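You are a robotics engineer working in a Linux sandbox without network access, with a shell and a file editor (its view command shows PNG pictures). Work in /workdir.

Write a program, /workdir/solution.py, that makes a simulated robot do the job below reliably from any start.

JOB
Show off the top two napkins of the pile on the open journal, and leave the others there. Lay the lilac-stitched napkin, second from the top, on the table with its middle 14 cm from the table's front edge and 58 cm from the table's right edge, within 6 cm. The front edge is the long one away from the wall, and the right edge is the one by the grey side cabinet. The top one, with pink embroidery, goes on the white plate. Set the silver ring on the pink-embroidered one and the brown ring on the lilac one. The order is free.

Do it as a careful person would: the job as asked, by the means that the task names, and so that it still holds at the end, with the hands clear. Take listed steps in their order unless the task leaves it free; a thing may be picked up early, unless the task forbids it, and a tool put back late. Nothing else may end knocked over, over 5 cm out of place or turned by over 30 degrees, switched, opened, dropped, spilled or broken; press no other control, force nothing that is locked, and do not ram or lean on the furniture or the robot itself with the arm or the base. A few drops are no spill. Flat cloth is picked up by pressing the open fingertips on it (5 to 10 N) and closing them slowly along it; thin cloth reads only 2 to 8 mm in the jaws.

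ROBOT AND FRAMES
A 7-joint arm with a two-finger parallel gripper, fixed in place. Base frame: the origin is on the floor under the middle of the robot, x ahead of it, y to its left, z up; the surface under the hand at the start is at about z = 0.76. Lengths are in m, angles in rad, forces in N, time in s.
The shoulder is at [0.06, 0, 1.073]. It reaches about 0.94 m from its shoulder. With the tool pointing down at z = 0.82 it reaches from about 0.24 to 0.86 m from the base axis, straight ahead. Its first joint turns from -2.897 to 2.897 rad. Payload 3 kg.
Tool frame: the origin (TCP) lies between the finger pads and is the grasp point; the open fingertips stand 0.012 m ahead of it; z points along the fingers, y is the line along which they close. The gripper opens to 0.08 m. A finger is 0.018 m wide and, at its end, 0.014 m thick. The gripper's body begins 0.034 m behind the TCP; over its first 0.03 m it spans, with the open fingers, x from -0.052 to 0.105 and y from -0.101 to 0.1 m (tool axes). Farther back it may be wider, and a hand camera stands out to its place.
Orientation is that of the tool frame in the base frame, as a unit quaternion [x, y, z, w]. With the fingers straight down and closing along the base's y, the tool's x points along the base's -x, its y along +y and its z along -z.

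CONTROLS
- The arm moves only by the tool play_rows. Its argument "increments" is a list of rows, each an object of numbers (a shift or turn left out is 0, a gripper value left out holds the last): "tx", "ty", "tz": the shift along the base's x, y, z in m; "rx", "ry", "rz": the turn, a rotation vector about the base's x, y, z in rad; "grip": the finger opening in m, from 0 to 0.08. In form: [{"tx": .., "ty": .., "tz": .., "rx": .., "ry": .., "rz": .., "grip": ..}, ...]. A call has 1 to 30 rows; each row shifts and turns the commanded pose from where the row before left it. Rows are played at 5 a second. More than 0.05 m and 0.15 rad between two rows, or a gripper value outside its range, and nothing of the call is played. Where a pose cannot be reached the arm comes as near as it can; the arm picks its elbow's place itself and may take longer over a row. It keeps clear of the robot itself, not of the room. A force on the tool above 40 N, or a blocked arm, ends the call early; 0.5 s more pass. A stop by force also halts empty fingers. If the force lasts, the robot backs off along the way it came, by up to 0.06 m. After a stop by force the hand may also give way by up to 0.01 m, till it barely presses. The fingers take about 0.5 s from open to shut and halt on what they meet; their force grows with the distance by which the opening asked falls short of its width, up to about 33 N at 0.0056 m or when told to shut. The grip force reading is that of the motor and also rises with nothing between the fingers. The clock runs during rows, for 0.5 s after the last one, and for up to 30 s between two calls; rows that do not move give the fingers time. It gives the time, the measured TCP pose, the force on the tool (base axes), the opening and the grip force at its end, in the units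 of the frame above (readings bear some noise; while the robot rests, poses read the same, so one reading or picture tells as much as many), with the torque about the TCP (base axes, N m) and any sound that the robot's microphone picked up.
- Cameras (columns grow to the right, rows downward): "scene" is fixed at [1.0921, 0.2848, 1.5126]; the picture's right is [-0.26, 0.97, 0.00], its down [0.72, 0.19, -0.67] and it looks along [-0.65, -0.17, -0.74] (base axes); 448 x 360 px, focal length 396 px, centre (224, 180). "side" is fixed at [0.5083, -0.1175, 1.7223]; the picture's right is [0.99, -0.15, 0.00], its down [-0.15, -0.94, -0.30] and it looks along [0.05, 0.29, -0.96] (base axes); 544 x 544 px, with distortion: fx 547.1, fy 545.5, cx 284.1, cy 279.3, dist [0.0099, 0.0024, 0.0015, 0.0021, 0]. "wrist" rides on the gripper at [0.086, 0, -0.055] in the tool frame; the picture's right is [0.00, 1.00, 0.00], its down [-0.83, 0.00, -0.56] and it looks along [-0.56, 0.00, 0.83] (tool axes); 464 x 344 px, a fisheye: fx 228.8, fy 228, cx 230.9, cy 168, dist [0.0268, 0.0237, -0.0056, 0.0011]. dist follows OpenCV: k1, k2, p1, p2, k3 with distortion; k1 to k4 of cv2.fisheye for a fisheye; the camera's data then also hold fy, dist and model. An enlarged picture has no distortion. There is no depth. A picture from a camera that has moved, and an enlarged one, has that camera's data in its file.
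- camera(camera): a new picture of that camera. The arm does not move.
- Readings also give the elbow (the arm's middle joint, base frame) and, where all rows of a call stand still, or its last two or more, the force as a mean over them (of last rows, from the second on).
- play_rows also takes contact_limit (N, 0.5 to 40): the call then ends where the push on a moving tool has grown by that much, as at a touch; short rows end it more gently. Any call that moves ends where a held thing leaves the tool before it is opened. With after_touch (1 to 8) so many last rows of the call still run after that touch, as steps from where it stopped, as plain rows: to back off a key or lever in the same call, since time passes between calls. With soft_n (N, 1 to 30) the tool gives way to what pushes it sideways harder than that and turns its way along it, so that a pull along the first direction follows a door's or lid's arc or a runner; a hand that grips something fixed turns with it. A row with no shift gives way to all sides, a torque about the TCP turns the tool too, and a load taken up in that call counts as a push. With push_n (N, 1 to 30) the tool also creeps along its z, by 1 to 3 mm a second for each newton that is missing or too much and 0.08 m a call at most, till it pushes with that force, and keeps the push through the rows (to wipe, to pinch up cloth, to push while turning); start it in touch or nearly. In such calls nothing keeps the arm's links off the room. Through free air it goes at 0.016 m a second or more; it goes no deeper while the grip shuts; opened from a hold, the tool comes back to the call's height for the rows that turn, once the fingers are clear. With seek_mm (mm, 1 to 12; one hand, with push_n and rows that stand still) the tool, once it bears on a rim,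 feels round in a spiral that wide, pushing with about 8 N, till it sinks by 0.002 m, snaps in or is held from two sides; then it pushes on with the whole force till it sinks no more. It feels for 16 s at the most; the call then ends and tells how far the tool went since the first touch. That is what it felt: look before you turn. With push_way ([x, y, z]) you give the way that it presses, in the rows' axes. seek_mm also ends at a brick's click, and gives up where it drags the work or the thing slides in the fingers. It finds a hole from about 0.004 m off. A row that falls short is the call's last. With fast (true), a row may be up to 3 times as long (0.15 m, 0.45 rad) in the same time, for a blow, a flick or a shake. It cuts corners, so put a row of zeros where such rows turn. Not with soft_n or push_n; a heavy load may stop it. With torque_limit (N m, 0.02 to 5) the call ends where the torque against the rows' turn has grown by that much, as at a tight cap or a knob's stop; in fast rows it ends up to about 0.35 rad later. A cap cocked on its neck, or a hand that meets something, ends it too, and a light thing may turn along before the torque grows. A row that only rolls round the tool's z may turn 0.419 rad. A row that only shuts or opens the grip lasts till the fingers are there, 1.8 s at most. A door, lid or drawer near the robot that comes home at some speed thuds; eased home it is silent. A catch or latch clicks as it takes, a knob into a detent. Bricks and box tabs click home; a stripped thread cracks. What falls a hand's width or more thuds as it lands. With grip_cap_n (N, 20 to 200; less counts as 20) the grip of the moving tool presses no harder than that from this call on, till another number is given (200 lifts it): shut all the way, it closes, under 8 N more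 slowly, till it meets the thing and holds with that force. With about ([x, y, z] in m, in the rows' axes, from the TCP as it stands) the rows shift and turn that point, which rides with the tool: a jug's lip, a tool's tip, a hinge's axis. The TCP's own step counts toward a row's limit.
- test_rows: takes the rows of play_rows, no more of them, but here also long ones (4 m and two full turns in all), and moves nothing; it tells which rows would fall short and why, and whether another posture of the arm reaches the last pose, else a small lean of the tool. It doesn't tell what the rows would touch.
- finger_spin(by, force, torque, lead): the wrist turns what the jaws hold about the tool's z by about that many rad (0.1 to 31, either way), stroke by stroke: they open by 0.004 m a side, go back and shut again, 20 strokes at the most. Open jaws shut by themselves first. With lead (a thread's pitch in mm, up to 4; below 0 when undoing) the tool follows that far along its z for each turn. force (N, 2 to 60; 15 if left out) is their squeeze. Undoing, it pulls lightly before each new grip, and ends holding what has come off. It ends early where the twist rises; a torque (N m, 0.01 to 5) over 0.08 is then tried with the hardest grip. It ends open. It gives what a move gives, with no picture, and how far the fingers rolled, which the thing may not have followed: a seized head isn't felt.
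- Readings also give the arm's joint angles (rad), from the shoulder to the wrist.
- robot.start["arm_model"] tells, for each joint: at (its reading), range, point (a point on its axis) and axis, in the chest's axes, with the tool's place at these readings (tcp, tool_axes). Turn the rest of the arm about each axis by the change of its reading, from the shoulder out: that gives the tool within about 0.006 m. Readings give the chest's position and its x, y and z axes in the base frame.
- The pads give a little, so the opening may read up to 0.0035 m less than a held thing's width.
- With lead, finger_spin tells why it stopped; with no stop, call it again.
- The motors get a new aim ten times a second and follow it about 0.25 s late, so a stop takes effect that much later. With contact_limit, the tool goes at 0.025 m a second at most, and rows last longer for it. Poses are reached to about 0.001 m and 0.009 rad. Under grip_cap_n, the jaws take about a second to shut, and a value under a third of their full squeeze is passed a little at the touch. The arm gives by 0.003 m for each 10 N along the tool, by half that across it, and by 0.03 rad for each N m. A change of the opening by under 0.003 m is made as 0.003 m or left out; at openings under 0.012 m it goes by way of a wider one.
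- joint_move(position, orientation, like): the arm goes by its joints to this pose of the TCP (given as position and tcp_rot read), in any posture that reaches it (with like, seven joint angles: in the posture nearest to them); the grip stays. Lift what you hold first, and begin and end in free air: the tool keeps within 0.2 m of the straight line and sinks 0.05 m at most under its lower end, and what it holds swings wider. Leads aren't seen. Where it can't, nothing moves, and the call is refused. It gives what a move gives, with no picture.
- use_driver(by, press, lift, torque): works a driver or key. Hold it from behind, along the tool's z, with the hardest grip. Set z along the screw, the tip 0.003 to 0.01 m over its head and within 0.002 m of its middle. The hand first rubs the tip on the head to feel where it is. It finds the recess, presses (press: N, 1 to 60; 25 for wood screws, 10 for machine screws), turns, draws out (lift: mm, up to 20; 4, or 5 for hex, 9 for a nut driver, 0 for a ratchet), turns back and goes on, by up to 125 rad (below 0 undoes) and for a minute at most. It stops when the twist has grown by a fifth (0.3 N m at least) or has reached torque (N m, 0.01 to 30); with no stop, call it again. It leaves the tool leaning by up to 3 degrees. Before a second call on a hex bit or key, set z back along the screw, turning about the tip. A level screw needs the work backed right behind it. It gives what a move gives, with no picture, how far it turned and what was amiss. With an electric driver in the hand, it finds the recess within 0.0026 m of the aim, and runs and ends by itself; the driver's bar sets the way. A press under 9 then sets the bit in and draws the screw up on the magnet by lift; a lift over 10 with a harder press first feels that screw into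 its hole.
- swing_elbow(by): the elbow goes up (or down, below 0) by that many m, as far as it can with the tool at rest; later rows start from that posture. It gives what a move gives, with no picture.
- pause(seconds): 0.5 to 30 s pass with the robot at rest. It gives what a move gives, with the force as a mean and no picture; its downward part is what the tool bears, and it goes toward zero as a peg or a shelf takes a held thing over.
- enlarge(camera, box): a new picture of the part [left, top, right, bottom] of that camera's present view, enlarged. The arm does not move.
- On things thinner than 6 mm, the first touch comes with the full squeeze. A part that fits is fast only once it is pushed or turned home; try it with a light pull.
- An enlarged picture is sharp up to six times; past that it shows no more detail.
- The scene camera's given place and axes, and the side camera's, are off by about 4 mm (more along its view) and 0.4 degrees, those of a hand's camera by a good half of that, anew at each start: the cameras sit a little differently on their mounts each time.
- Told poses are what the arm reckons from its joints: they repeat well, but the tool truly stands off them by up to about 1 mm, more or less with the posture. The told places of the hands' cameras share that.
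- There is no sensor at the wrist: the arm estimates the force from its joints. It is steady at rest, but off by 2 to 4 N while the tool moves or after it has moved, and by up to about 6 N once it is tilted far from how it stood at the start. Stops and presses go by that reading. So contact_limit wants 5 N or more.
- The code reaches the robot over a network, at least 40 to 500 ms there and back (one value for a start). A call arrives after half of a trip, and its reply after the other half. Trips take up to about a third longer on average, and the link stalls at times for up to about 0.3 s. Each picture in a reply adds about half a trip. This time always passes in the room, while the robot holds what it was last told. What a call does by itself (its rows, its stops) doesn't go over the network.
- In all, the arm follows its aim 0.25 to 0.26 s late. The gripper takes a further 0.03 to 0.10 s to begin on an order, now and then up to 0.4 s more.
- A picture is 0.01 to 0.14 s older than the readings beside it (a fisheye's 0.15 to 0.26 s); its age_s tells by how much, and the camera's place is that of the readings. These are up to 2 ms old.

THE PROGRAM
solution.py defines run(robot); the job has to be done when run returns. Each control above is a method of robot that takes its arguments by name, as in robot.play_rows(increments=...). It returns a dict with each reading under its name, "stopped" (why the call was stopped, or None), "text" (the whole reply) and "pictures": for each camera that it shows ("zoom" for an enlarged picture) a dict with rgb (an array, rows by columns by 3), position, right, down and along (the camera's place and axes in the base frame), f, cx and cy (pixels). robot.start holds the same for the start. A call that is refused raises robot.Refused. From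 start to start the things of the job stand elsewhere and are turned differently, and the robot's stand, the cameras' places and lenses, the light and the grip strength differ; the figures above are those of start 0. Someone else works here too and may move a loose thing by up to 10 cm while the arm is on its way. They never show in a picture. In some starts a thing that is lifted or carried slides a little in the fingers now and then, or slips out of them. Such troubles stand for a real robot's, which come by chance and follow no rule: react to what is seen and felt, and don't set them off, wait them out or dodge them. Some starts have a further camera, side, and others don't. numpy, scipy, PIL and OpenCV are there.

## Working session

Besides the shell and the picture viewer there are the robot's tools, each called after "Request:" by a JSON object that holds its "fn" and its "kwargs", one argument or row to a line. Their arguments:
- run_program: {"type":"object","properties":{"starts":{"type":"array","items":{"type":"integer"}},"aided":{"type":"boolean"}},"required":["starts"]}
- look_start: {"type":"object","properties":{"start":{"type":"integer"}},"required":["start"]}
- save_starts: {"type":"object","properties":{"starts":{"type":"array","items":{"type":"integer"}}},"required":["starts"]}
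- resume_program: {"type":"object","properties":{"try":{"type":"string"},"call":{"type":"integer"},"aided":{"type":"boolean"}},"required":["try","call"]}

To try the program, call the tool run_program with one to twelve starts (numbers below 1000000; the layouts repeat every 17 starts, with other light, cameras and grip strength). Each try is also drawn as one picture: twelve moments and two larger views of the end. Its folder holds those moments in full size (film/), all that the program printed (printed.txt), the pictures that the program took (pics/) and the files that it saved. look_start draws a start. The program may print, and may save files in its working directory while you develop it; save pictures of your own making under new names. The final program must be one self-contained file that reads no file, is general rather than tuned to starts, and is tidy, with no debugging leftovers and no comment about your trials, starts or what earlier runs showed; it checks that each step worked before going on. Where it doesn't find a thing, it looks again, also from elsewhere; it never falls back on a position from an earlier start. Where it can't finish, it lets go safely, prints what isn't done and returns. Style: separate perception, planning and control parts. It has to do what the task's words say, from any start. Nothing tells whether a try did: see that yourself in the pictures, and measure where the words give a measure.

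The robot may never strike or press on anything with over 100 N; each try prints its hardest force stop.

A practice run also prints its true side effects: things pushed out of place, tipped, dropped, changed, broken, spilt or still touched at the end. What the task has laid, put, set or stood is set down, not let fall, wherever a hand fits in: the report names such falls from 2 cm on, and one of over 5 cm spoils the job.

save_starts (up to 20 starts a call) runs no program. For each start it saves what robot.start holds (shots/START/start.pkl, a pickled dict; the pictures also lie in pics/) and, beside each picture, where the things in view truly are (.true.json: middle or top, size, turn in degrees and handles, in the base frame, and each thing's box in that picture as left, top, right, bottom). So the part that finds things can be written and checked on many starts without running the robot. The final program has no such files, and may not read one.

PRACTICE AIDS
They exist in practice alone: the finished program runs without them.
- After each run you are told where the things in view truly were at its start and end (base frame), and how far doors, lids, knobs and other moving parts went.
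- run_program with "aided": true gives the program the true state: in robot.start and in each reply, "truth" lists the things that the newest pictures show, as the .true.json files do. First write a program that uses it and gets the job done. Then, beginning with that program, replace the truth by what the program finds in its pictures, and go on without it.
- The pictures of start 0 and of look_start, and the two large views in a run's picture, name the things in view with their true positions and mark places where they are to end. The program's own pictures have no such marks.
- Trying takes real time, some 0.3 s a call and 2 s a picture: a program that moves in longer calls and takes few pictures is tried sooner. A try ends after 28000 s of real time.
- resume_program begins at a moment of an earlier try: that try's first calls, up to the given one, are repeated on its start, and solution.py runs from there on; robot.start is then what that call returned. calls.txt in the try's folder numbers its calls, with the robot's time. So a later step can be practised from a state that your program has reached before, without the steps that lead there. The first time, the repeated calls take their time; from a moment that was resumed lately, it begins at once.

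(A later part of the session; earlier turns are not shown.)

Request:
{"fn": "run_program", "kwargs": {
  "starts": [230,231,232,233,234,235,236,237,238]
}}

```text
start 230: the program ran to its end; ended at 202 s after 158 calls; force stops 0; side effects: none; picture: runs/024_start230/film.png
truly, at the start (base frame, m): pink stitched napkin middle [0.707, 0.151, 0.791], its own corners [[0.62, 0.151, 0.783], [0.623, 0.147, 0.785], [0.626, 0.149, 0.786], [0.624, 0.152, 0.786]], 27% lying open; white plate middle [0.385, 0.093, 0.768], turned -161.0 degrees; lilac stitched napkin middle [0.734, 0.173, 0.79], its own corners [[0.742, 0.259, 0.789], [0.737, 0.257, 0.79], [0.74, 0.254, 0.791], [0.742, 0.255, 0.791]], 27% lying open; table front strip top [0.395, 0.63, 0.76], turned -90.0 degrees; napkin ring middle [0.392, 0.376, 0.774], turned -162.0 degrees; napkin ring middle [0.442, 0.549, 0.774], turned 93.0 degrees; right clip lever middle [0.614, 0.07, 0.788], turned to -1.3 degrees (shut -29.0, open 20.0); binder clip middle [0.602, 0.061, 0.78], turned -52.0 degrees
truly, at the end (base frame, m): pink stitched napkin middle [0.385, 0.103, 0.77], its own corners [[0.388, 0.019, 0.771], [0.39, 0.022, 0.775], [0.39, 0.029, 0.782], [0.394, 0.029, 0.784]], 25% lying open; white plate middle [0.385, 0.093, 0.768], turned -161.0 degrees; lilac stitched napkin middle [0.393, 0.425, 0.765], its own corners [[0.379, 0.424, 0.76], [0.355, 0.432, 0.761], [0.343, 0.445, 0.761], [0.331, 0.48, 0.761]], 25% lying open; table front strip top [0.395, 0.63, 0.76], turned -90.0 degrees; napkin ring middle [0.399, 0.107, 0.782], turned 177.0 degrees; napkin ring middle [0.394, 0.424, 0.779], turned 90.0 degrees; yellow stitched napkin middle [0.766, 0.132, 0.788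], its own corners [[0.734, 0.052, 0.783], [0.74, 0.053, 0.785], [0.738, 0.057, 0.786], [0.735, 0.057, 0.786]], 27% lying open; green stitched napkin middle [0.78, 0.21, 0.786], its own corners [[0.804, 0.293, 0.783], [0.799, 0.292, 0.785], [0.801, 0.288, 0.786], [0.804, 0.288, 0.786]], 27% lying open; art journal middle [0.771, 0.166, 0.775], turned -90.0 degrees; blue stitched napkin middle [0.818, 0.144, 0.785], its own corners [[0.901, 0.119, 0.783], [0.9, 0.125, 0.785], [0.896, 0.122, 0.786], [0.896, 0.119, 0.786]], 27% lying open; stained plastic board middle [0.777, 0.129, 0.767], turned -90.0 degrees; right clip lever middle [0.616, 0.07, 0.788], turned to -1.3 degrees (shut -29.0, open 20.0); glass work board middle [0.816, 0.251, 0.764], turned -90.0 degrees; binder clip middle [0.604, 0.061, 0.78], turned -52.0 degrees; napkin box lid middle [0.751, 0.394, 0.808], turned to -0.0 degrees (shut 0.0, open 150.0); journal cover middle [0.771, 0.375, 0.776], turned to -0.0 degrees (shut 180.0, open 0.0)
truly, parts that move: right clip lever turns from -29 (shut) to 20 (open) degrees: -1.3 at the start, -1.3 to -0.7 on the way, -1.3 at the end; napkin box lid turns from 0 (shut) to 150 (open) degrees: -0 at the start, -0 to -0 on the way, -0 at the end; journal cover turns from 180 (shut) to 0 (open) degrees: -0 at the start, -0 to -0 on the way, -0 at the end; left clip lever turns from -29 (shut) to 20 (open) degrees: -1.4 at the start, -1.4 to -1.4 on the way, -1.4 at the end
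Done: both napkins lie in their places under their rings.

start 231: the program ran to its end; ended at 247 s after 170 calls; force stops 0; side effects: none; picture: runs/024_start231/film.png
truly, at the start (base frame, m): pink stitched napkin middle [0.707, 0.151, 0.791], its own corners [[0.62, 0.151, 0.783], [0.623, 0.147, 0.785], [0.626, 0.149, 0.786], [0.624, 0.152, 0.786]], 27% lying open; white plate middle [0.386, -0.04, 0.768], turned -61.0 degrees; lilac stitched napkin middle [0.734, 0.173, 0.79], its own corners [[0.742, 0.259, 0.789], [0.737, 0.257, 0.79], [0.74, 0.254, 0.791], [0.742, 0.255, 0.791]], 27% lying open; table front strip top [0.395, 0.63, 0.76], turned -90.0 degrees; napkin ring middle [0.4, 0.165, 0.774], turned -84.0 degrees; napkin ring middle [0.386, 0.32, 0.774], turned 1.0 degrees; right clip lever middle [0.614, 0.07, 0.788], turned to -1.3 degrees (shut -29.0, open 20.0); binder clip middle [0.602, 0.061, 0.78], turned -52.0 degrees; yellow stitched napkin middle [0.765, 0.132, 0.788], its own corners [[0.733, 0.052, 0.783], [0.738, 0.052, 0.785], [0.736, 0.056, 0.786], [0.734, 0.056, 0.786]], 27% lying open; stained plastic board middle [0.777, 0.129, 0.767], turned -90.0 degrees; art journal middle [0.769, 0.166, 0.775], turned -90.0 degrees; blue stitched napkin middle [0.816, 0.143, 0.785], its own corners [[0.9, 0.118, 0.783], [0.898, 0.124, 0.785], [0.894, 0.121, 0.786], [0.895, 0.119, 0.786]], 27% lying open
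truly, at the end (base frame, m): pink stitched napkin middle [0.394, -0.033, 0.771], its own corners [[0.376, -0.115, 0.773], [0.382, -0.113, 0.771], [0.374, -0.107, 0.776], [0.373, -0.108, 0.779]], 23% lying open; white plate middle [0.386, -0.04, 0.768], turned -61.0 degrees; lilac stitched napkin middle [0.386, 0.422, 0.765], its own corners [[0.423, 0.439, 0.76], [0.413, 0.434, 0.76], [0.363, 0.424, 0.76], [0.354, 0.428, 0.761]], 23% lying open; table front strip top [0.395, 0.63, 0.76], turned -90.0 degrees; napkin ring middle [0.387, -0.025, 0.783], turned -114.0 degrees; napkin ring middle [0.391, 0.421, 0.778], turned 7.0 degrees; yellow stitched napkin middle [0.766, 0.141, 0.788], its own corners [[0.732, 0.061, 0.783], [0.737, 0.062, 0.785], [0.735, 0.066, 0.786], [0.733, 0.066, 0.786]], 27% lying open; green stitched napkin middle [0.781, 0.218, 0.786], its own corners [[0.808, 0.3, 0.783], [0.803, 0.299, 0.785], [0.805, 0.295, 0.786], [0.808, 0.296, 0.786]], 27% lying open; art journal middle [0.771, 0.175, 0.775], turned -91.0 degrees; blue stitched napkin middle [0.817, 0.151, 0.785], its own corners [[0.9, 0.124, 0.783], [0.899, 0.13, 0.785], [0.895, 0.127, 0.786], [0.895, 0.125, 0.786]], 27% lying open; stained plastic board middle [0.777, 0.13, 0.767], turned -90.0 degrees; glass work board middle [0.816, 0.251, 0.764], turned -90.0 degrees; right clip lever middle [0.613, 0.083, 0.788], turned to -1.3 degrees (shut -29.0, open 20.0); binder clip middle [0.601, 0.074, 0.78], turned -53.0 degrees; napkin box lid middle [0.756, 0.402, 0.808], turned to -0.0 degrees (shut 0.0, open 150.0); journal cover middle [0.776, 0.383, 0.776], turned to -0.0 degrees (shut 180.0, open 0.0)
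truly, parts that move: right clip lever turns from -29 (shut) to 20 (open) degrees: -1.3 at the start, -1.3 to -0.7 on the way, -1.3 at the end; napkin box lid turns from 0 (shut) to 150 (open) degrees: -0 at the start, -0 to -0 on the way, -0 at the end; journal cover turns from 180 (shut) to 0 (open) degrees: -0 at the start, -0 to -0 on the way, -0 at the end; left clip lever turns from -29 (shut) to 20 (open) degrees: -1.4 at the start, -1.4 to -1.4 on the way, -1.4 at the end
Done: both napkins lie in their places under their rings.

start 232: the program ran to its end; ended at 213 s after 171 calls; force stops 2, the hardest at 40 N; side effects: none; picture: runs/024_start232/film.png
truly, at the start (base frame, m): pink stitched napkin middle [0.707, 0.151, 0.791], its own corners [[0.62, 0.151, 0.783], [0.623, 0.147, 0.785], [0.626, 0.149, 0.786], [0.624, 0.152, 0.786]], 27% lying open; white plate middle [0.351, 0.013, 0.768], turned 105.0 degrees; lilac stitched napkin middle [0.734, 0.173, 0.79], its own corners [[0.741, 0.259, 0.789], [0.737, 0.257, 0.79], [0.74, 0.254, 0.791], [0.742, 0.255, 0.791]], 27% lying open; table front strip top [0.395, 0.63, 0.76], turned -90.0 degrees; napkin ring middle [0.492, 0.278, 0.774], turned 54.0 degrees; napkin ring middle [0.296, 0.349, 0.774], turned -26.0 degrees; left clip lever middle [0.612, 0.448, 0.788], turned to -1.4 degrees (shut -29.0, open 20.0); binder clip middle [0.599, 0.456, 0.78], turned -123.0 degrees; napkin box lid middle [0.75, 0.394, 0.808], turned to -0.0 degrees (shut 0.0, open 150.0); red stitched napkin middle [0.754, 0.395, 0.786], its own corners [[0.68, 0.44, 0.786], [0.679, 0.436, 0.786], [0.684, 0.437, 0.788], [0.684, 0.44, 0.788]], 27% lying open; clear napkin box middle [0.754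, 0.395, 0.795], turned -76.0 degrees; right clip lever middle [0.614, 0.07, 0.788], turned to -1.3 degrees (shut -29.0, open 20.0); journal cover middle [0.77, 0.375, 0.776], turned to -0.0 degrees (shut 180.0, open 0.0); frosted plastic board middle [0.769, 0.41, 0.767], turned -90.0 degrees; binder clip middle [0.602, 0.061, 0.78], turned -52.0 degrees; ink pencil middle [0.737, 0.567, 0.768], turned -90.0 degrees
truly, at the end (base frame, m): pink stitched napkin middle [0.353, 0.016, 0.77], its own corners [[0.413, -0.042, 0.775], [0.411, -0.037, 0.774], [0.407, -0.037, 0.783], [0.406, -0.039, 0.787]], 26% lying open; white plate middle [0.351, 0.013, 0.768], turned 105.0 degrees; lilac stitched napkin middle [0.39, 0.43, 0.764], its own corners [[0.37, 0.424, 0.76], [0.347, 0.44, 0.761], [0.325, 0.482, 0.761], [0.326, 0.484, 0.761]], 25% lying open; table front strip top [0.395, 0.63, 0.76], turned -90.0 degrees; napkin ring middle [0.353, 0.021, 0.783], turned 26.0 degrees; napkin ring middle [0.393, 0.429, 0.779], turned -30.0 degrees; yellow stitched napkin middle [0.766, 0.136, 0.788], its own corners [[0.733, 0.055, 0.783], [0.739, 0.056, 0.785], [0.736, 0.06, 0.786], [0.734, 0.06, 0.786]], 27% lying open; green stitched napkin middle [0.779, 0.213, 0.786], its own corners [[0.805, 0.296, 0.783], [0.8, 0.294, 0.785], [0.802, 0.291, 0.786], [0.805, 0.291, 0.786]], 27% lying open; art journal middle [0.771, 0.169, 0.775], turned -90.0 degrees; blue stitched napkin middle [0.817, 0.146, 0.785], its own corners [[0.901, 0.121, 0.783], [0.899, 0.126, 0.785], [0.895, 0.124, 0.786], [0.896, 0.121, 0.786]], 27% lying open; stained plastic board middle [0.778, 0.13, 0.767], turned -90.0 degrees; right clip lever middle [0.615, 0.075, 0.788], turned to -1.3 degrees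 (shut -29.0, open 20.0); glass work board middle [0.816, 0.251, 0.764], turned -90.0 degrees; binder clip middle [0.602, 0.065, 0.78], turned -52.0 degrees; napkin box lid middle [0.752, 0.397, 0.808], turned to -0.0 degrees (shut 0.0, open 150.0); journal cover middle [0.772, 0.378, 0.776], turned to -0.0 degrees (shut 180.0, open 0.0)
truly, parts that move: left clip lever turns from -29 (shut) to 20 (open) degrees: -1.4 at the start, -1.4 to -1.4 on the way, -1.4 at the end; napkin box lid turns from 0 (shut) to 150 (open) degrees: -0 at the start, -0 to -0 on the way, -0 at the end; right clip lever turns from -29 (shut) to 20 (open) degrees: -1.3 at the start, -1.3 to -0.7 on the way, -1.3 at the end; journal cover turns from 180 (shut) to 0 (open) degrees: -0 at the start, -0 to -0 on the way, -0 at the end
Done: both napkins lie in their places under their rings.

start 233: the program ran to its end; ended at 212 s after 145 calls; force stops 0; side effects: none; picture: runs/024_start233/film.png
truly, at the start (base frame, m): pink stitched napkin middle [0.757, 0.151, 0.791], its own corners [[0.67, 0.151, 0.783], [0.673, 0.146, 0.785], [0.676, 0.149, 0.786], [0.674, 0.152, 0.786]], 27% lying open; white plate middle [0.432, -0.039, 0.768], turned 152.0 degrees; lilac stitched napkin middle [0.784, 0.173, 0.79], its own corners [[0.792, 0.259, 0.789], [0.787, 0.257, 0.79], [0.79, 0.254, 0.791], [0.792, 0.255, 0.791]], 27% lying open; table front strip top [0.445, 0.63, 0.76], turned -90.0 degrees; napkin ring middle [0.554, 0.285, 0.774], turned 50.0 degrees; napkin ring middle [0.478, 0.249, 0.774], turned 8.0 degrees; left clip lever middle [0.662, 0.448, 0.788], turned to -1.4 degrees (shut -29.0, open 20.0); binder clip middle [0.649, 0.456, 0.78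], turned -123.0 degrees
truly, at the end (base frame, m): pink stitched napkin middle [0.437, -0.04, 0.77], its own corners [[0.375, -0.083, 0.77], [0.385, -0.097, 0.771], [0.386, -0.099, 0.783], [0.384, -0.099, 0.786]], 25% lying open; white plate middle [0.432, -0.039, 0.768], turned 152.0 degrees; lilac stitched napkin middle [0.437, 0.435, 0.765], its own corners [[0.436, 0.435, 0.76], [0.401, 0.445, 0.762], [0.389, 0.456, 0.761], [0.379, 0.493, 0.761]], 25% lying open; table front strip top [0.445, 0.63, 0.76], turned -90.0 degrees; napkin ring middle [0.44, -0.034, 0.783], turned 14.0 degrees; napkin ring middle [0.446, 0.431, 0.777], turned 26.0 degrees; yellow stitched napkin middle [0.816, 0.131, 0.788], its own corners [[0.784, 0.05, 0.783], [0.79, 0.051, 0.785], [0.787, 0.055, 0.786], [0.785, 0.055, 0.786]], 27% lying open; green stitched napkin middle [0.829, 0.208, 0.786], its own corners [[0.854, 0.292, 0.783], [0.848, 0.29, 0.785], [0.851, 0.287, 0.786], [0.854, 0.287, 0.786]], 27% lying open; art journal middle [0.82, 0.165, 0.775], turned -90.0 degrees; blue stitched napkin middle [0.867, 0.143, 0.785], its own corners [[0.951, 0.118, 0.783], [0.949, 0.123, 0.785], [0.946, 0.121, 0.786], [0.946, 0.118, 0.786]], 27% lying open; stained plastic board middle [0.827, 0.129, 0.767], turned -90.0 degrees; right clip lever middle [0.665, 0.068, 0.788], turned to -1.3 degrees (shut -29.0, open 20.0); glass work board middle [0.866, 0.251, 0.764], turned -90.0 degrees; binder clip middle [0.653, 0.059, 0.78], turned -52.0 degrees; napkin box lid middle [0.8, 0.393, 0.808], turned to -0.0 degrees (shut 0.0, open 150.0); journal cover middle [0.82, 0.374, 0.776], turned to -0.0 degrees (shut 180.0, open 0.0)
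truly, parts that move: left clip lever turns from -29 (shut) to 20 (open) degrees: -1.4 at the start, -1.4 to -1.4 on the way, -1.4 at the end; right clip lever turns from -29 (shut) to 20 (open) degrees: -1.3 at the start, -1.3 to -0.7 on the way, -1.3 at the end; napkin box lid turns from 0 (shut) to 150 (open) degrees: -0 at the start, -0 to -0 on the way, -0 at the end; journal cover turns from 180 (shut) to 0 (open) degrees: -0 at the start, -0 to -0 on the way, -0 at the end
Done: both napkins lie in their places under their rings.

start 234: the program ran to its end; ended at 262 s after 198 calls; force stops 0; side effects: none; picture: runs/024_start234/film.png
truly, at the start (base frame, m): pink stitched napkin middle [0.463, 0.607, 0.791], its own corners [[0.403, 0.545, 0.783], [0.407, 0.544, 0.785], [0.407, 0.548, 0.786], [0.404, 0.549, 0.786]], 27% lying open; white plate middle [0.266, 0.274, 0.768], turned 136.0 degrees; lilac stitched napkin middle [0.467, 0.642, 0.79], its own corners [[0.411, 0.708, 0.789], [0.41, 0.703, 0.79], [0.414, 0.703, 0.791], [0.415, 0.705, 0.791]], 27% lying open; table front strip top [-0.096, 0.725, 0.76], turned -45.0 degrees; napkin ring middle [0.205, 0.488, 0.774], turned -177.0 degrees; napkin ring middle [0.076, 0.515, 0.774], turned -142.0 degrees; right clip lever middle [0.455, 0.484, 0.788], turned to -1.3 degrees (shut -29.0, open 20.0); binder clip middle [0.453, 0.469, 0.78], turned -7.0 degrees; yellow stitched napkin middle [0.518, 0.634, 0.788], its own corners [[0.552, 0.555, 0.783], [0.555, 0.559, 0.785], [0.551, 0.561, 0.786], [0.55, 0.559, 0.786]], 27% lying open
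truly, at the end (base frame, m): pink stitched napkin middle [0.266, 0.278, 0.769], its own corners [[0.311, 0.209, 0.774], [0.314, 0.216, 0.78], [0.31, 0.217, 0.784], [0.308, 0.215, 0.787]], 26% lying open; white plate middle [0.266, 0.274, 0.768], turned 136.0 degrees; lilac stitched napkin middle [0.036, 0.578, 0.764], its own corners [[0.012, 0.559, 0.761], [-0.004, 0.561, 0.761], [-0.042, 0.577, 0.761], [-0.042, 0.581, 0.768]], 24% lying open; table front strip top [-0.096, 0.725, 0.76], turned -45.0 degrees; napkin ring middle [0.267, 0.283, 0.782], turned 168.0 degrees; napkin ring middle [0.045, 0.58, 0.777], turned -134.0 degrees; yellow stitched napkin middle [0.52, 0.635, 0.788], its own corners [[0.554, 0.556, 0.783], [0.558, 0.56, 0.785], [0.553, 0.561, 0.786], [0.552, 0.559, 0.786]], 27% lying open; green stitched napkin middle [0.474, 0.699, 0.786], its own corners [[0.432, 0.775, 0.783], [0.429, 0.77, 0.785], [0.433, 0.769, 0.786], [0.435, 0.772, 0.786]], 27% lying open; art journal middle [0.499, 0.662, 0.775], turned -45.0 degrees; blue stitched napkin middle [0.548, 0.68, 0.785], its own corners [[0.624, 0.722, 0.783], [0.619, 0.725, 0.785], [0.618, 0.72, 0.786], [0.62, 0.719, 0.786]], 27% lying open; stained plastic board middle [0.529, 0.642, 0.767], turned -45.0 degrees; right clip lever middle [0.458, 0.485, 0.788], turned to -1.3 degrees (shut -29.0, open 20.0); binder clip middle [0.456, 0.469, 0.78], turned -7.0 degrees; glass work board middle [0.47, 0.755, 0.764], turned -45.0 degrees; napkin box lid middle [0.323, 0.81, 0.808], turned to -0.0 degrees (shut 0.0, open 150.0); journal cover middle [0.35, 0.809, 0.776], turned to -0.0 degrees (shut 180.0, open 0.0)
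truly, parts that move: right clip lever turns from -29 (shut) to 20 (open) degrees: -1.3 at the start, -1.3 to -0.7 on the way, -1.3 at the end; napkin box lid turns from 0 (shut) to 150 (open) degrees: -0 at the start, -0 to -0 on the way, -0 at the end; journal cover turns from 180 (shut) to 0 (open) degrees: -0 at the start, -0 to -0 on the way, -0 at the end; left clip lever turns from -29 (shut) to 20 (open) degrees: -1.4 at the start, -1.4 to -1.4 on the way, -1.4 at the end
Done: both napkins lie in their places under their rings.

start 235: the program ran to its end; ended at 247 s after 189 calls; force stops 0; side effects: none; picture: runs/024_start235/film.png
truly, at the start (base frame, m): pink stitched napkin middle [0.707, 0.201, 0.791], its own corners [[0.62, 0.201, 0.783], [0.623, 0.197, 0.785], [0.626, 0.199, 0.786], [0.624, 0.202, 0.786]], 27% lying open; white plate middle [0.358, 0.081, 0.768], turned 22.0 degrees; lilac stitched napkin middle [0.734, 0.223, 0.79], its own corners [[0.742, 0.309, 0.789], [0.737, 0.307, 0.79], [0.74, 0.304, 0.791], [0.742, 0.305, 0.791]], 27% lying open; table front strip top [0.395, 0.68, 0.76], turned -90.0 degrees; napkin ring middle [0.361, 0.683, 0.774], turned 44.0 degrees; napkin ring middle [0.314, 0.302, 0.774], turned -107.0 degrees; right clip lever middle [0.614, 0.12, 0.788], turned to -1.3 degrees (shut -29.0, open 20.0); binder clip middle [0.602, 0.111, 0.78], turned -52.0 degrees; yellow stitched napkin middle [0.765, 0.182, 0.788], its own corners [[0.733, 0.102, 0.783], [0.738, 0.102, 0.785], [0.736, 0.106, 0.786], [0.734, 0.106, 0.786]], 27% lying open; art journal middle [0.769, 0.216, 0.775], turned -90.0 degrees; green stitched napkin middle [0.779, 0.26, 0.786], its own corners [[0.804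, 0.343, 0.783], [0.798, 0.342, 0.785], [0.801, 0.338, 0.786], [0.804, 0.338, 0.786]], 27% lying open; stained plastic board middle [0.777, 0.179, 0.767], turned -90.0 degrees; left clip lever middle [0.612, 0.498, 0.788], turned to -1.4 degrees (shut -29.0, open 20.0); binder clip middle [0.599, 0.506, 0.78], turned -123.0 degrees; blue stitched napkin middle [0.816, 0.193, 0.785], its own corners [[0.9, 0.168, 0.783], [0.898, 0.174, 0.785], [0.894, 0.171, 0.786], [0.895, 0.169, 0.786]], 27% lying open
truly, at the end (base frame, m): pink stitched napkin middle [0.364, 0.078, 0.771], its own corners [[0.392, 0.005, 0.774], [0.408, 0.015, 0.787], [0.401, 0.017, 0.79], [0.399, 0.015, 0.791]], 25% lying open; white plate middle [0.358, 0.081, 0.768], turned 22.0 degrees; lilac stitched napkin middle [0.388, 0.477, 0.763], its own corners [[0.368, 0.475, 0.76], [0.348, 0.482, 0.761], [0.318, 0.517, 0.761], [0.321, 0.521, 0.761]], 26% lying open; table front strip top [0.395, 0.68, 0.76], turned -90.0 degrees; napkin ring middle [0.373, 0.09, 0.784], turned -57.0 degrees; napkin ring middle [0.391, 0.477, 0.777], turned -92.0 degrees; yellow stitched napkin middle [0.765, 0.182, 0.788], its own corners [[0.733, 0.102, 0.783], [0.738, 0.103, 0.785], [0.736, 0.107, 0.786], [0.734, 0.107, 0.786]], 27% lying open; green stitched napkin middle [0.779, 0.26, 0.786], its own corners [[0.804, 0.343, 0.783], [0.799, 0.342, 0.785], [0.801, 0.338, 0.786], [0.804, 0.338, 0.786]], 27% lying open; art journal middle [0.77, 0.216, 0.775], turned -90.0 degrees; blue stitched napkin middle [0.817, 0.194, 0.785], its own corners [[0.9, 0.169, 0.783], [0.899, 0.174, 0.785], [0.895, 0.172, 0.786], [0.895, 0.169, 0.786]], 27% lying open; stained plastic board middle [0.777, 0.179, 0.767], turned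 -90.0 degrees; right clip lever middle [0.614, 0.121, 0.788], turned to -1.3 degrees (shut -29.0, open 20.0); glass work board middle [0.816, 0.301, 0.764], turned -90.0 degrees; binder clip middle [0.602, 0.111, 0.78], turned -52.0 degrees; napkin box lid middle [0.751, 0.444, 0.808], turned to -0.0 degrees (shut 0.0, open 150.0); journal cover middle [0.771, 0.425, 0.776], turned to -0.0 degrees (shut 180.0, open 0.0)
truly, parts that move: right clip lever turns from -29 (shut) to 20 (open) degrees: -1.3 at the start, -1.3 to -0.7 on the way, -1.3 at the end; left clip lever turns from -29 (shut) to 20 (open) degrees: -1.4 at the start, -1.4 to -1.4 on the way, -1.4 at the end; napkin box lid turns from 0 (shut) to 150 (open) degrees: -0 at the start, -0 to -0 on the way, -0 at the end; journal cover turns from 180 (shut) to 0 (open) degrees: -0 at the start, -0 to -0 on the way, -0 at the end
Done: both napkins lie in their places under their rings.

start 236: the program ran to its end; ended at 205 s after 159 calls; force stops 0; side effects: none; picture: runs/024_start236/film.png
truly, at the start (base frame, m): pink stitched napkin middle [0.707, 0.201, 0.791], its own corners [[0.62, 0.201, 0.783], [0.623, 0.197, 0.785], [0.626, 0.199, 0.786], [0.624, 0.202, 0.786]], 27% lying open; white plate middle [0.431, 0.014, 0.768], turned -83.0 degrees; lilac stitched napkin middle [0.734, 0.223, 0.79], its own corners [[0.742, 0.309, 0.789], [0.737, 0.307, 0.79], [0.74, 0.304, 0.791], [0.742, 0.305, 0.791]], 27% lying open; table front strip top [0.395, 0.68, 0.76], turned -90.0 degrees; napkin ring middle [0.3, 0.378, 0.774], turned -148.0 degrees; napkin ring middle [0.392, 0.202, 0.774], turned -78.0 degrees; left clip lever middle [0.612, 0.498, 0.788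], turned to -1.4 degrees (shut -29.0, open 20.0); binder clip middle [0.599, 0.506, 0.78], turned -123.0 degrees; right clip lever middle [0.614, 0.12, 0.788], turned to -1.3 degrees (shut -29.0, open 20.0); binder clip middle [0.602, 0.111, 0.78], turned -52.0 degrees; napkin box lid middle [0.75, 0.443, 0.808], turned to -0.0 degrees (shut 0.0, open 150.0)
truly, at the end (base frame, m): pink stitched napkin middle [0.434, 0.008, 0.771], its own corners [[0.393, -0.059, 0.776], [0.398, -0.06, 0.776], [0.396, -0.058, 0.781], [0.395, -0.057, 0.783]], 24% lying open; white plate middle [0.431, 0.014, 0.768], turned -83.0 degrees; lilac stitched napkin middle [0.381, 0.484, 0.766], its own corners [[0.372, 0.484, 0.761], [0.365, 0.482, 0.76], [0.336, 0.488, 0.761], [0.342, 0.509, 0.76]], 21% lying open; table front strip top [0.395, 0.68, 0.76], turned -90.0 degrees; napkin ring middle [0.443, 0.01, 0.786], turned 166.0 degrees; napkin ring middle [0.398, 0.474, 0.778], turned -54.0 degrees; yellow stitched napkin middle [0.765, 0.183, 0.788], its own corners [[0.733, 0.102, 0.783], [0.739, 0.103, 0.785], [0.736, 0.107, 0.786], [0.734, 0.107, 0.786]], 27% lying open; green stitched napkin middle [0.779, 0.26, 0.786], its own corners [[0.804, 0.343, 0.783], [0.799, 0.342, 0.785], [0.801, 0.338, 0.786], [0.804, 0.338, 0.786]], 27% lying open; art journal middle [0.77, 0.216, 0.775], turned -90.0 degrees; blue stitched napkin middle [0.817, 0.194, 0.785], its own corners [[0.9, 0.169, 0.783], [0.899, 0.175, 0.785], [0.895, 0.172, 0.786], [0.895, 0.169, 0.786]], 27% lying open; stained plastic board middle [0.777, 0.18, 0.767], turned -90.0 degrees; right clip lever middle [0.615, 0.121, 0.788], turned to -1.3 degrees (shut -29.0, open 20.0); glass work board middle [0.816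, 0.301, 0.764], turned -90.0 degrees; binder clip middle [0.602, 0.112, 0.78], turned -52.0 degrees; napkin box lid middle [0.751, 0.444, 0.808], turned to -0.0 degrees (shut 0.0, open 150.0); journal cover middle [0.771, 0.425, 0.776], turned to -0.0 degrees (shut 180.0, open 0.0)
truly, parts that move: left clip lever turns from -29 (shut) to 20 (open) degrees: -1.4 at the start, -1.4 to -1.4 on the way, -1.4 at the end; right clip lever turns from -29 (shut) to 20 (open) degrees: -1.3 at the start, -1.3 to -0.7 on the way, -1.3 at the end; napkin box lid turns from 0 (shut) to 150 (open) degrees: -0 at the start, -0 to -0 on the way, -0 at the end; journal cover turns from 180 (shut) to 0 (open) degrees: -0 at the start, -0 to -0 on the way, -0 at the end
Done: both napkins lie in their places under their rings.

start 237: the program ran to its end; ended at 268 s after 169 calls; force stops 0; side effects: none; picture: runs/024_start237/film.png
truly, at the start (base frame, m): pink stitched napkin middle [0.757, 0.151, 0.791], its own corners [[0.67, 0.151, 0.783], [0.673, 0.146, 0.785], [0.676, 0.149, 0.786], [0.674, 0.152, 0.786]], 27% lying open; white plate middle [0.465, -0.028, 0.768], turned 116.0 degrees; lilac stitched napkin middle [0.784, 0.173, 0.79], its own corners [[0.792, 0.259, 0.789], [0.787, 0.257, 0.79], [0.79, 0.254, 0.791], [0.792, 0.255, 0.791]], 27% lying open; table front strip top [0.445, 0.63, 0.76], turned -90.0 degrees; napkin ring middle [0.517, 0.236, 0.774], turned -14.0 degrees; napkin ring middle [0.53, 0.39, 0.774], turned -139.0 degrees; left clip lever middle [0.662, 0.448, 0.788], turned to -1.4 degrees (shut -29.0, open 20.0); binder clip middle [0.649, 0.456, 0.78], turned -123.0 degrees
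truly, at the end (base frame, m): pink stitched napkin middle [0.469, -0.029, 0.77], its own corners [[0.386, -0.041, 0.773], [0.39, -0.042, 0.775], [0.392, -0.038, 0.782], [0.392, -0.036, 0.783]], 25% lying open; white plate middle [0.465, -0.028, 0.768], turned 116.0 degrees; lilac stitched napkin middle [0.439, 0.428, 0.764], its own corners [[0.425, 0.427, 0.76], [0.404, 0.434, 0.76], [0.374, 0.475, 0.761], [0.376, 0.478, 0.761]], 25% lying open; table front strip top [0.445, 0.63, 0.76], turned -90.0 degrees; napkin ring middle [0.471, -0.029, 0.783], turned -48.0 degrees; napkin ring middle [0.443, 0.43, 0.777], turned -130.0 degrees; yellow stitched napkin middle [0.816, 0.132, 0.788], its own corners [[0.784, 0.051, 0.783], [0.79, 0.052, 0.785], [0.787, 0.056, 0.786], [0.785, 0.056, 0.786]], 27% lying open; green stitched napkin middle [0.829, 0.209, 0.786], its own corners [[0.854, 0.293, 0.783], [0.849, 0.291, 0.785], [0.851, 0.287, 0.786], [0.854, 0.288, 0.786]], 27% lying open; art journal middle [0.82, 0.165, 0.775], turned -90.0 degrees; blue stitched napkin middle [0.867, 0.143, 0.785], its own corners [[0.951, 0.118, 0.783], [0.95, 0.124, 0.785], [0.946, 0.121, 0.786], [0.946, 0.119, 0.786]], 27% lying open; stained plastic board middle [0.827, 0.129, 0.767], turned -90.0 degrees; right clip lever middle [0.665, 0.069, 0.788], turned to -1.3 degrees (shut -29.0, open 20.0); glass work board middle [0.866, 0.251, 0.764], turned -90.0 degrees; binder clip middle [0.653, 0.06, 0.78], turned -52.0 degrees; napkin box lid middle [0.801, 0.394, 0.808], turned to -0.0 degrees (shut 0.0, open 150.0); journal cover middle [0.82, 0.374, 0.776], turned to -0.0 degrees (shut 180.0, open 0.0)
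truly, parts that move: left clip lever turns from -29 (shut) to 20 (open) degrees: -1.4 at the start, -1.4 to -1.4 on the way, -1.4 at the end; right clip lever turns from -29 (shut) to 20 (open) degrees: -1.3 at the start, -1.3 to -0.7 on the way, -1.3 at the end; napkin box lid turns from 0 (shut) to 150 (open) degrees: -0 at the start, -0 to -0 on the way, -0 at the end; journal cover turns from 180 (shut) to 0 (open) degrees: -0 at the start, -0 to -0 on the way, -0 at the end
Done: both napkins lie in their places under their rings.

start 238: the program ran to its end; ended at 213 s after 158 calls; force stops 0; side effects: none; picture: runs/024_start238/film.png
truly, at the start (base frame, m): pink stitched napkin middle [0.807, 0.101, 0.791], its own corners [[0.72, 0.101, 0.783], [0.723, 0.096, 0.785], [0.726, 0.099, 0.786], [0.724, 0.102, 0.786]], 27% lying open; white plate middle [0.489, -0.034, 0.768], turned 40.0 degrees; lilac stitched napkin middle [0.834, 0.123, 0.79], its own corners [[0.842, 0.209, 0.789], [0.837, 0.207, 0.79], [0.84, 0.204, 0.791], [0.842, 0.205, 0.791]], 27% lying open; table front strip top [0.495, 0.58, 0.76], turned -90.0 degrees; napkin ring middle [0.501, 0.206, 0.774], turned 124.0 degrees; napkin ring middle [0.4, 0.208, 0.774], turned 78.0 degrees
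truly, at the end (base frame, m): pink stitched napkin middle [0.487, -0.032, 0.769], its own corners [[0.406, -0.035, 0.778], [0.406, -0.033, 0.778], [0.409, -0.032, 0.779], [0.407, -0.031, 0.782]], 26% lying open; white plate middle [0.489, -0.034, 0.768], turned 40.0 degrees; lilac stitched napkin middle [0.48, 0.386, 0.764], its own corners [[0.501, 0.401, 0.76], [0.466, 0.394, 0.76], [0.445, 0.402, 0.76], [0.425, 0.443, 0.761]], 25% lying open; table front strip top [0.495, 0.58, 0.76], turned -90.0 degrees; napkin ring middle [0.49, -0.031, 0.782], turned 93.0 degrees; napkin ring middle [0.49, 0.38, 0.777], turned 88.0 degrees; yellow stitched napkin middle [0.865, 0.083, 0.788], its own corners [[0.833, 0.003, 0.783], [0.839, 0.003, 0.785], [0.836, 0.007, 0.786], [0.834, 0.007, 0.786]], 27% lying open; green stitched napkin middle [0.879, 0.16, 0.786], its own corners [[0.904, 0.243, 0.783], [0.899, 0.242, 0.785], [0.901, 0.238, 0.786], [0.904, 0.239, 0.786]], 27% lying open; art journal middle [0.87, 0.117, 0.775], turned -90.0 degrees; right clip lever middle [0.715, 0.021, 0.788], turned to -1.3 degrees (shut -29.0, open 20.0); blue stitched napkin middle [0.917, 0.094, 0.785], its own corners [[1.0, 0.069, 0.783], [0.999, 0.075, 0.785], [0.995, 0.072, 0.786], [0.995, 0.07, 0.786]], 27% lying open; stained plastic board middle [0.877, 0.079, 0.767], turned -90.0 degrees; binder clip middle [0.702, 0.012, 0.78], turned -52.0 degrees; glass work board middle [0.916, 0.201, 0.764], turned -90.0 degrees; napkin box lid middle [0.851, 0.345, 0.808], turned to -0.0 degrees (shut 0.0, open 150.0); clear napkin box middle [0.855, 0.346, 0.795], turned -76.0 degrees
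truly, parts that move: right clip lever turns from -29 (shut) to 20 (open) degrees: -1.3 at the start, -1.3 to -0.7 on the way, -1.3 at the end; napkin box lid turns from 0 (shut) to 150 (open) degrees: -0 at the start, -0 to -0 on the way, -0 at the end; journal cover turns from 180 (shut) to 0 (open) degrees: -0 at the start, -0 to -0 on the way, -0 at the end; left clip lever turns from -29 (shut) to 20 (open) degrees: -1.4 at the start, -1.4 to -1.4 on the way, -1.4 at the end
Done: both napkins lie in their places under their rings.
```

```bash
cd /workdir; md5sum solution.py
```

```text
96a769d67b3f6ff7cb1ca707a096e64a  solution.py
```

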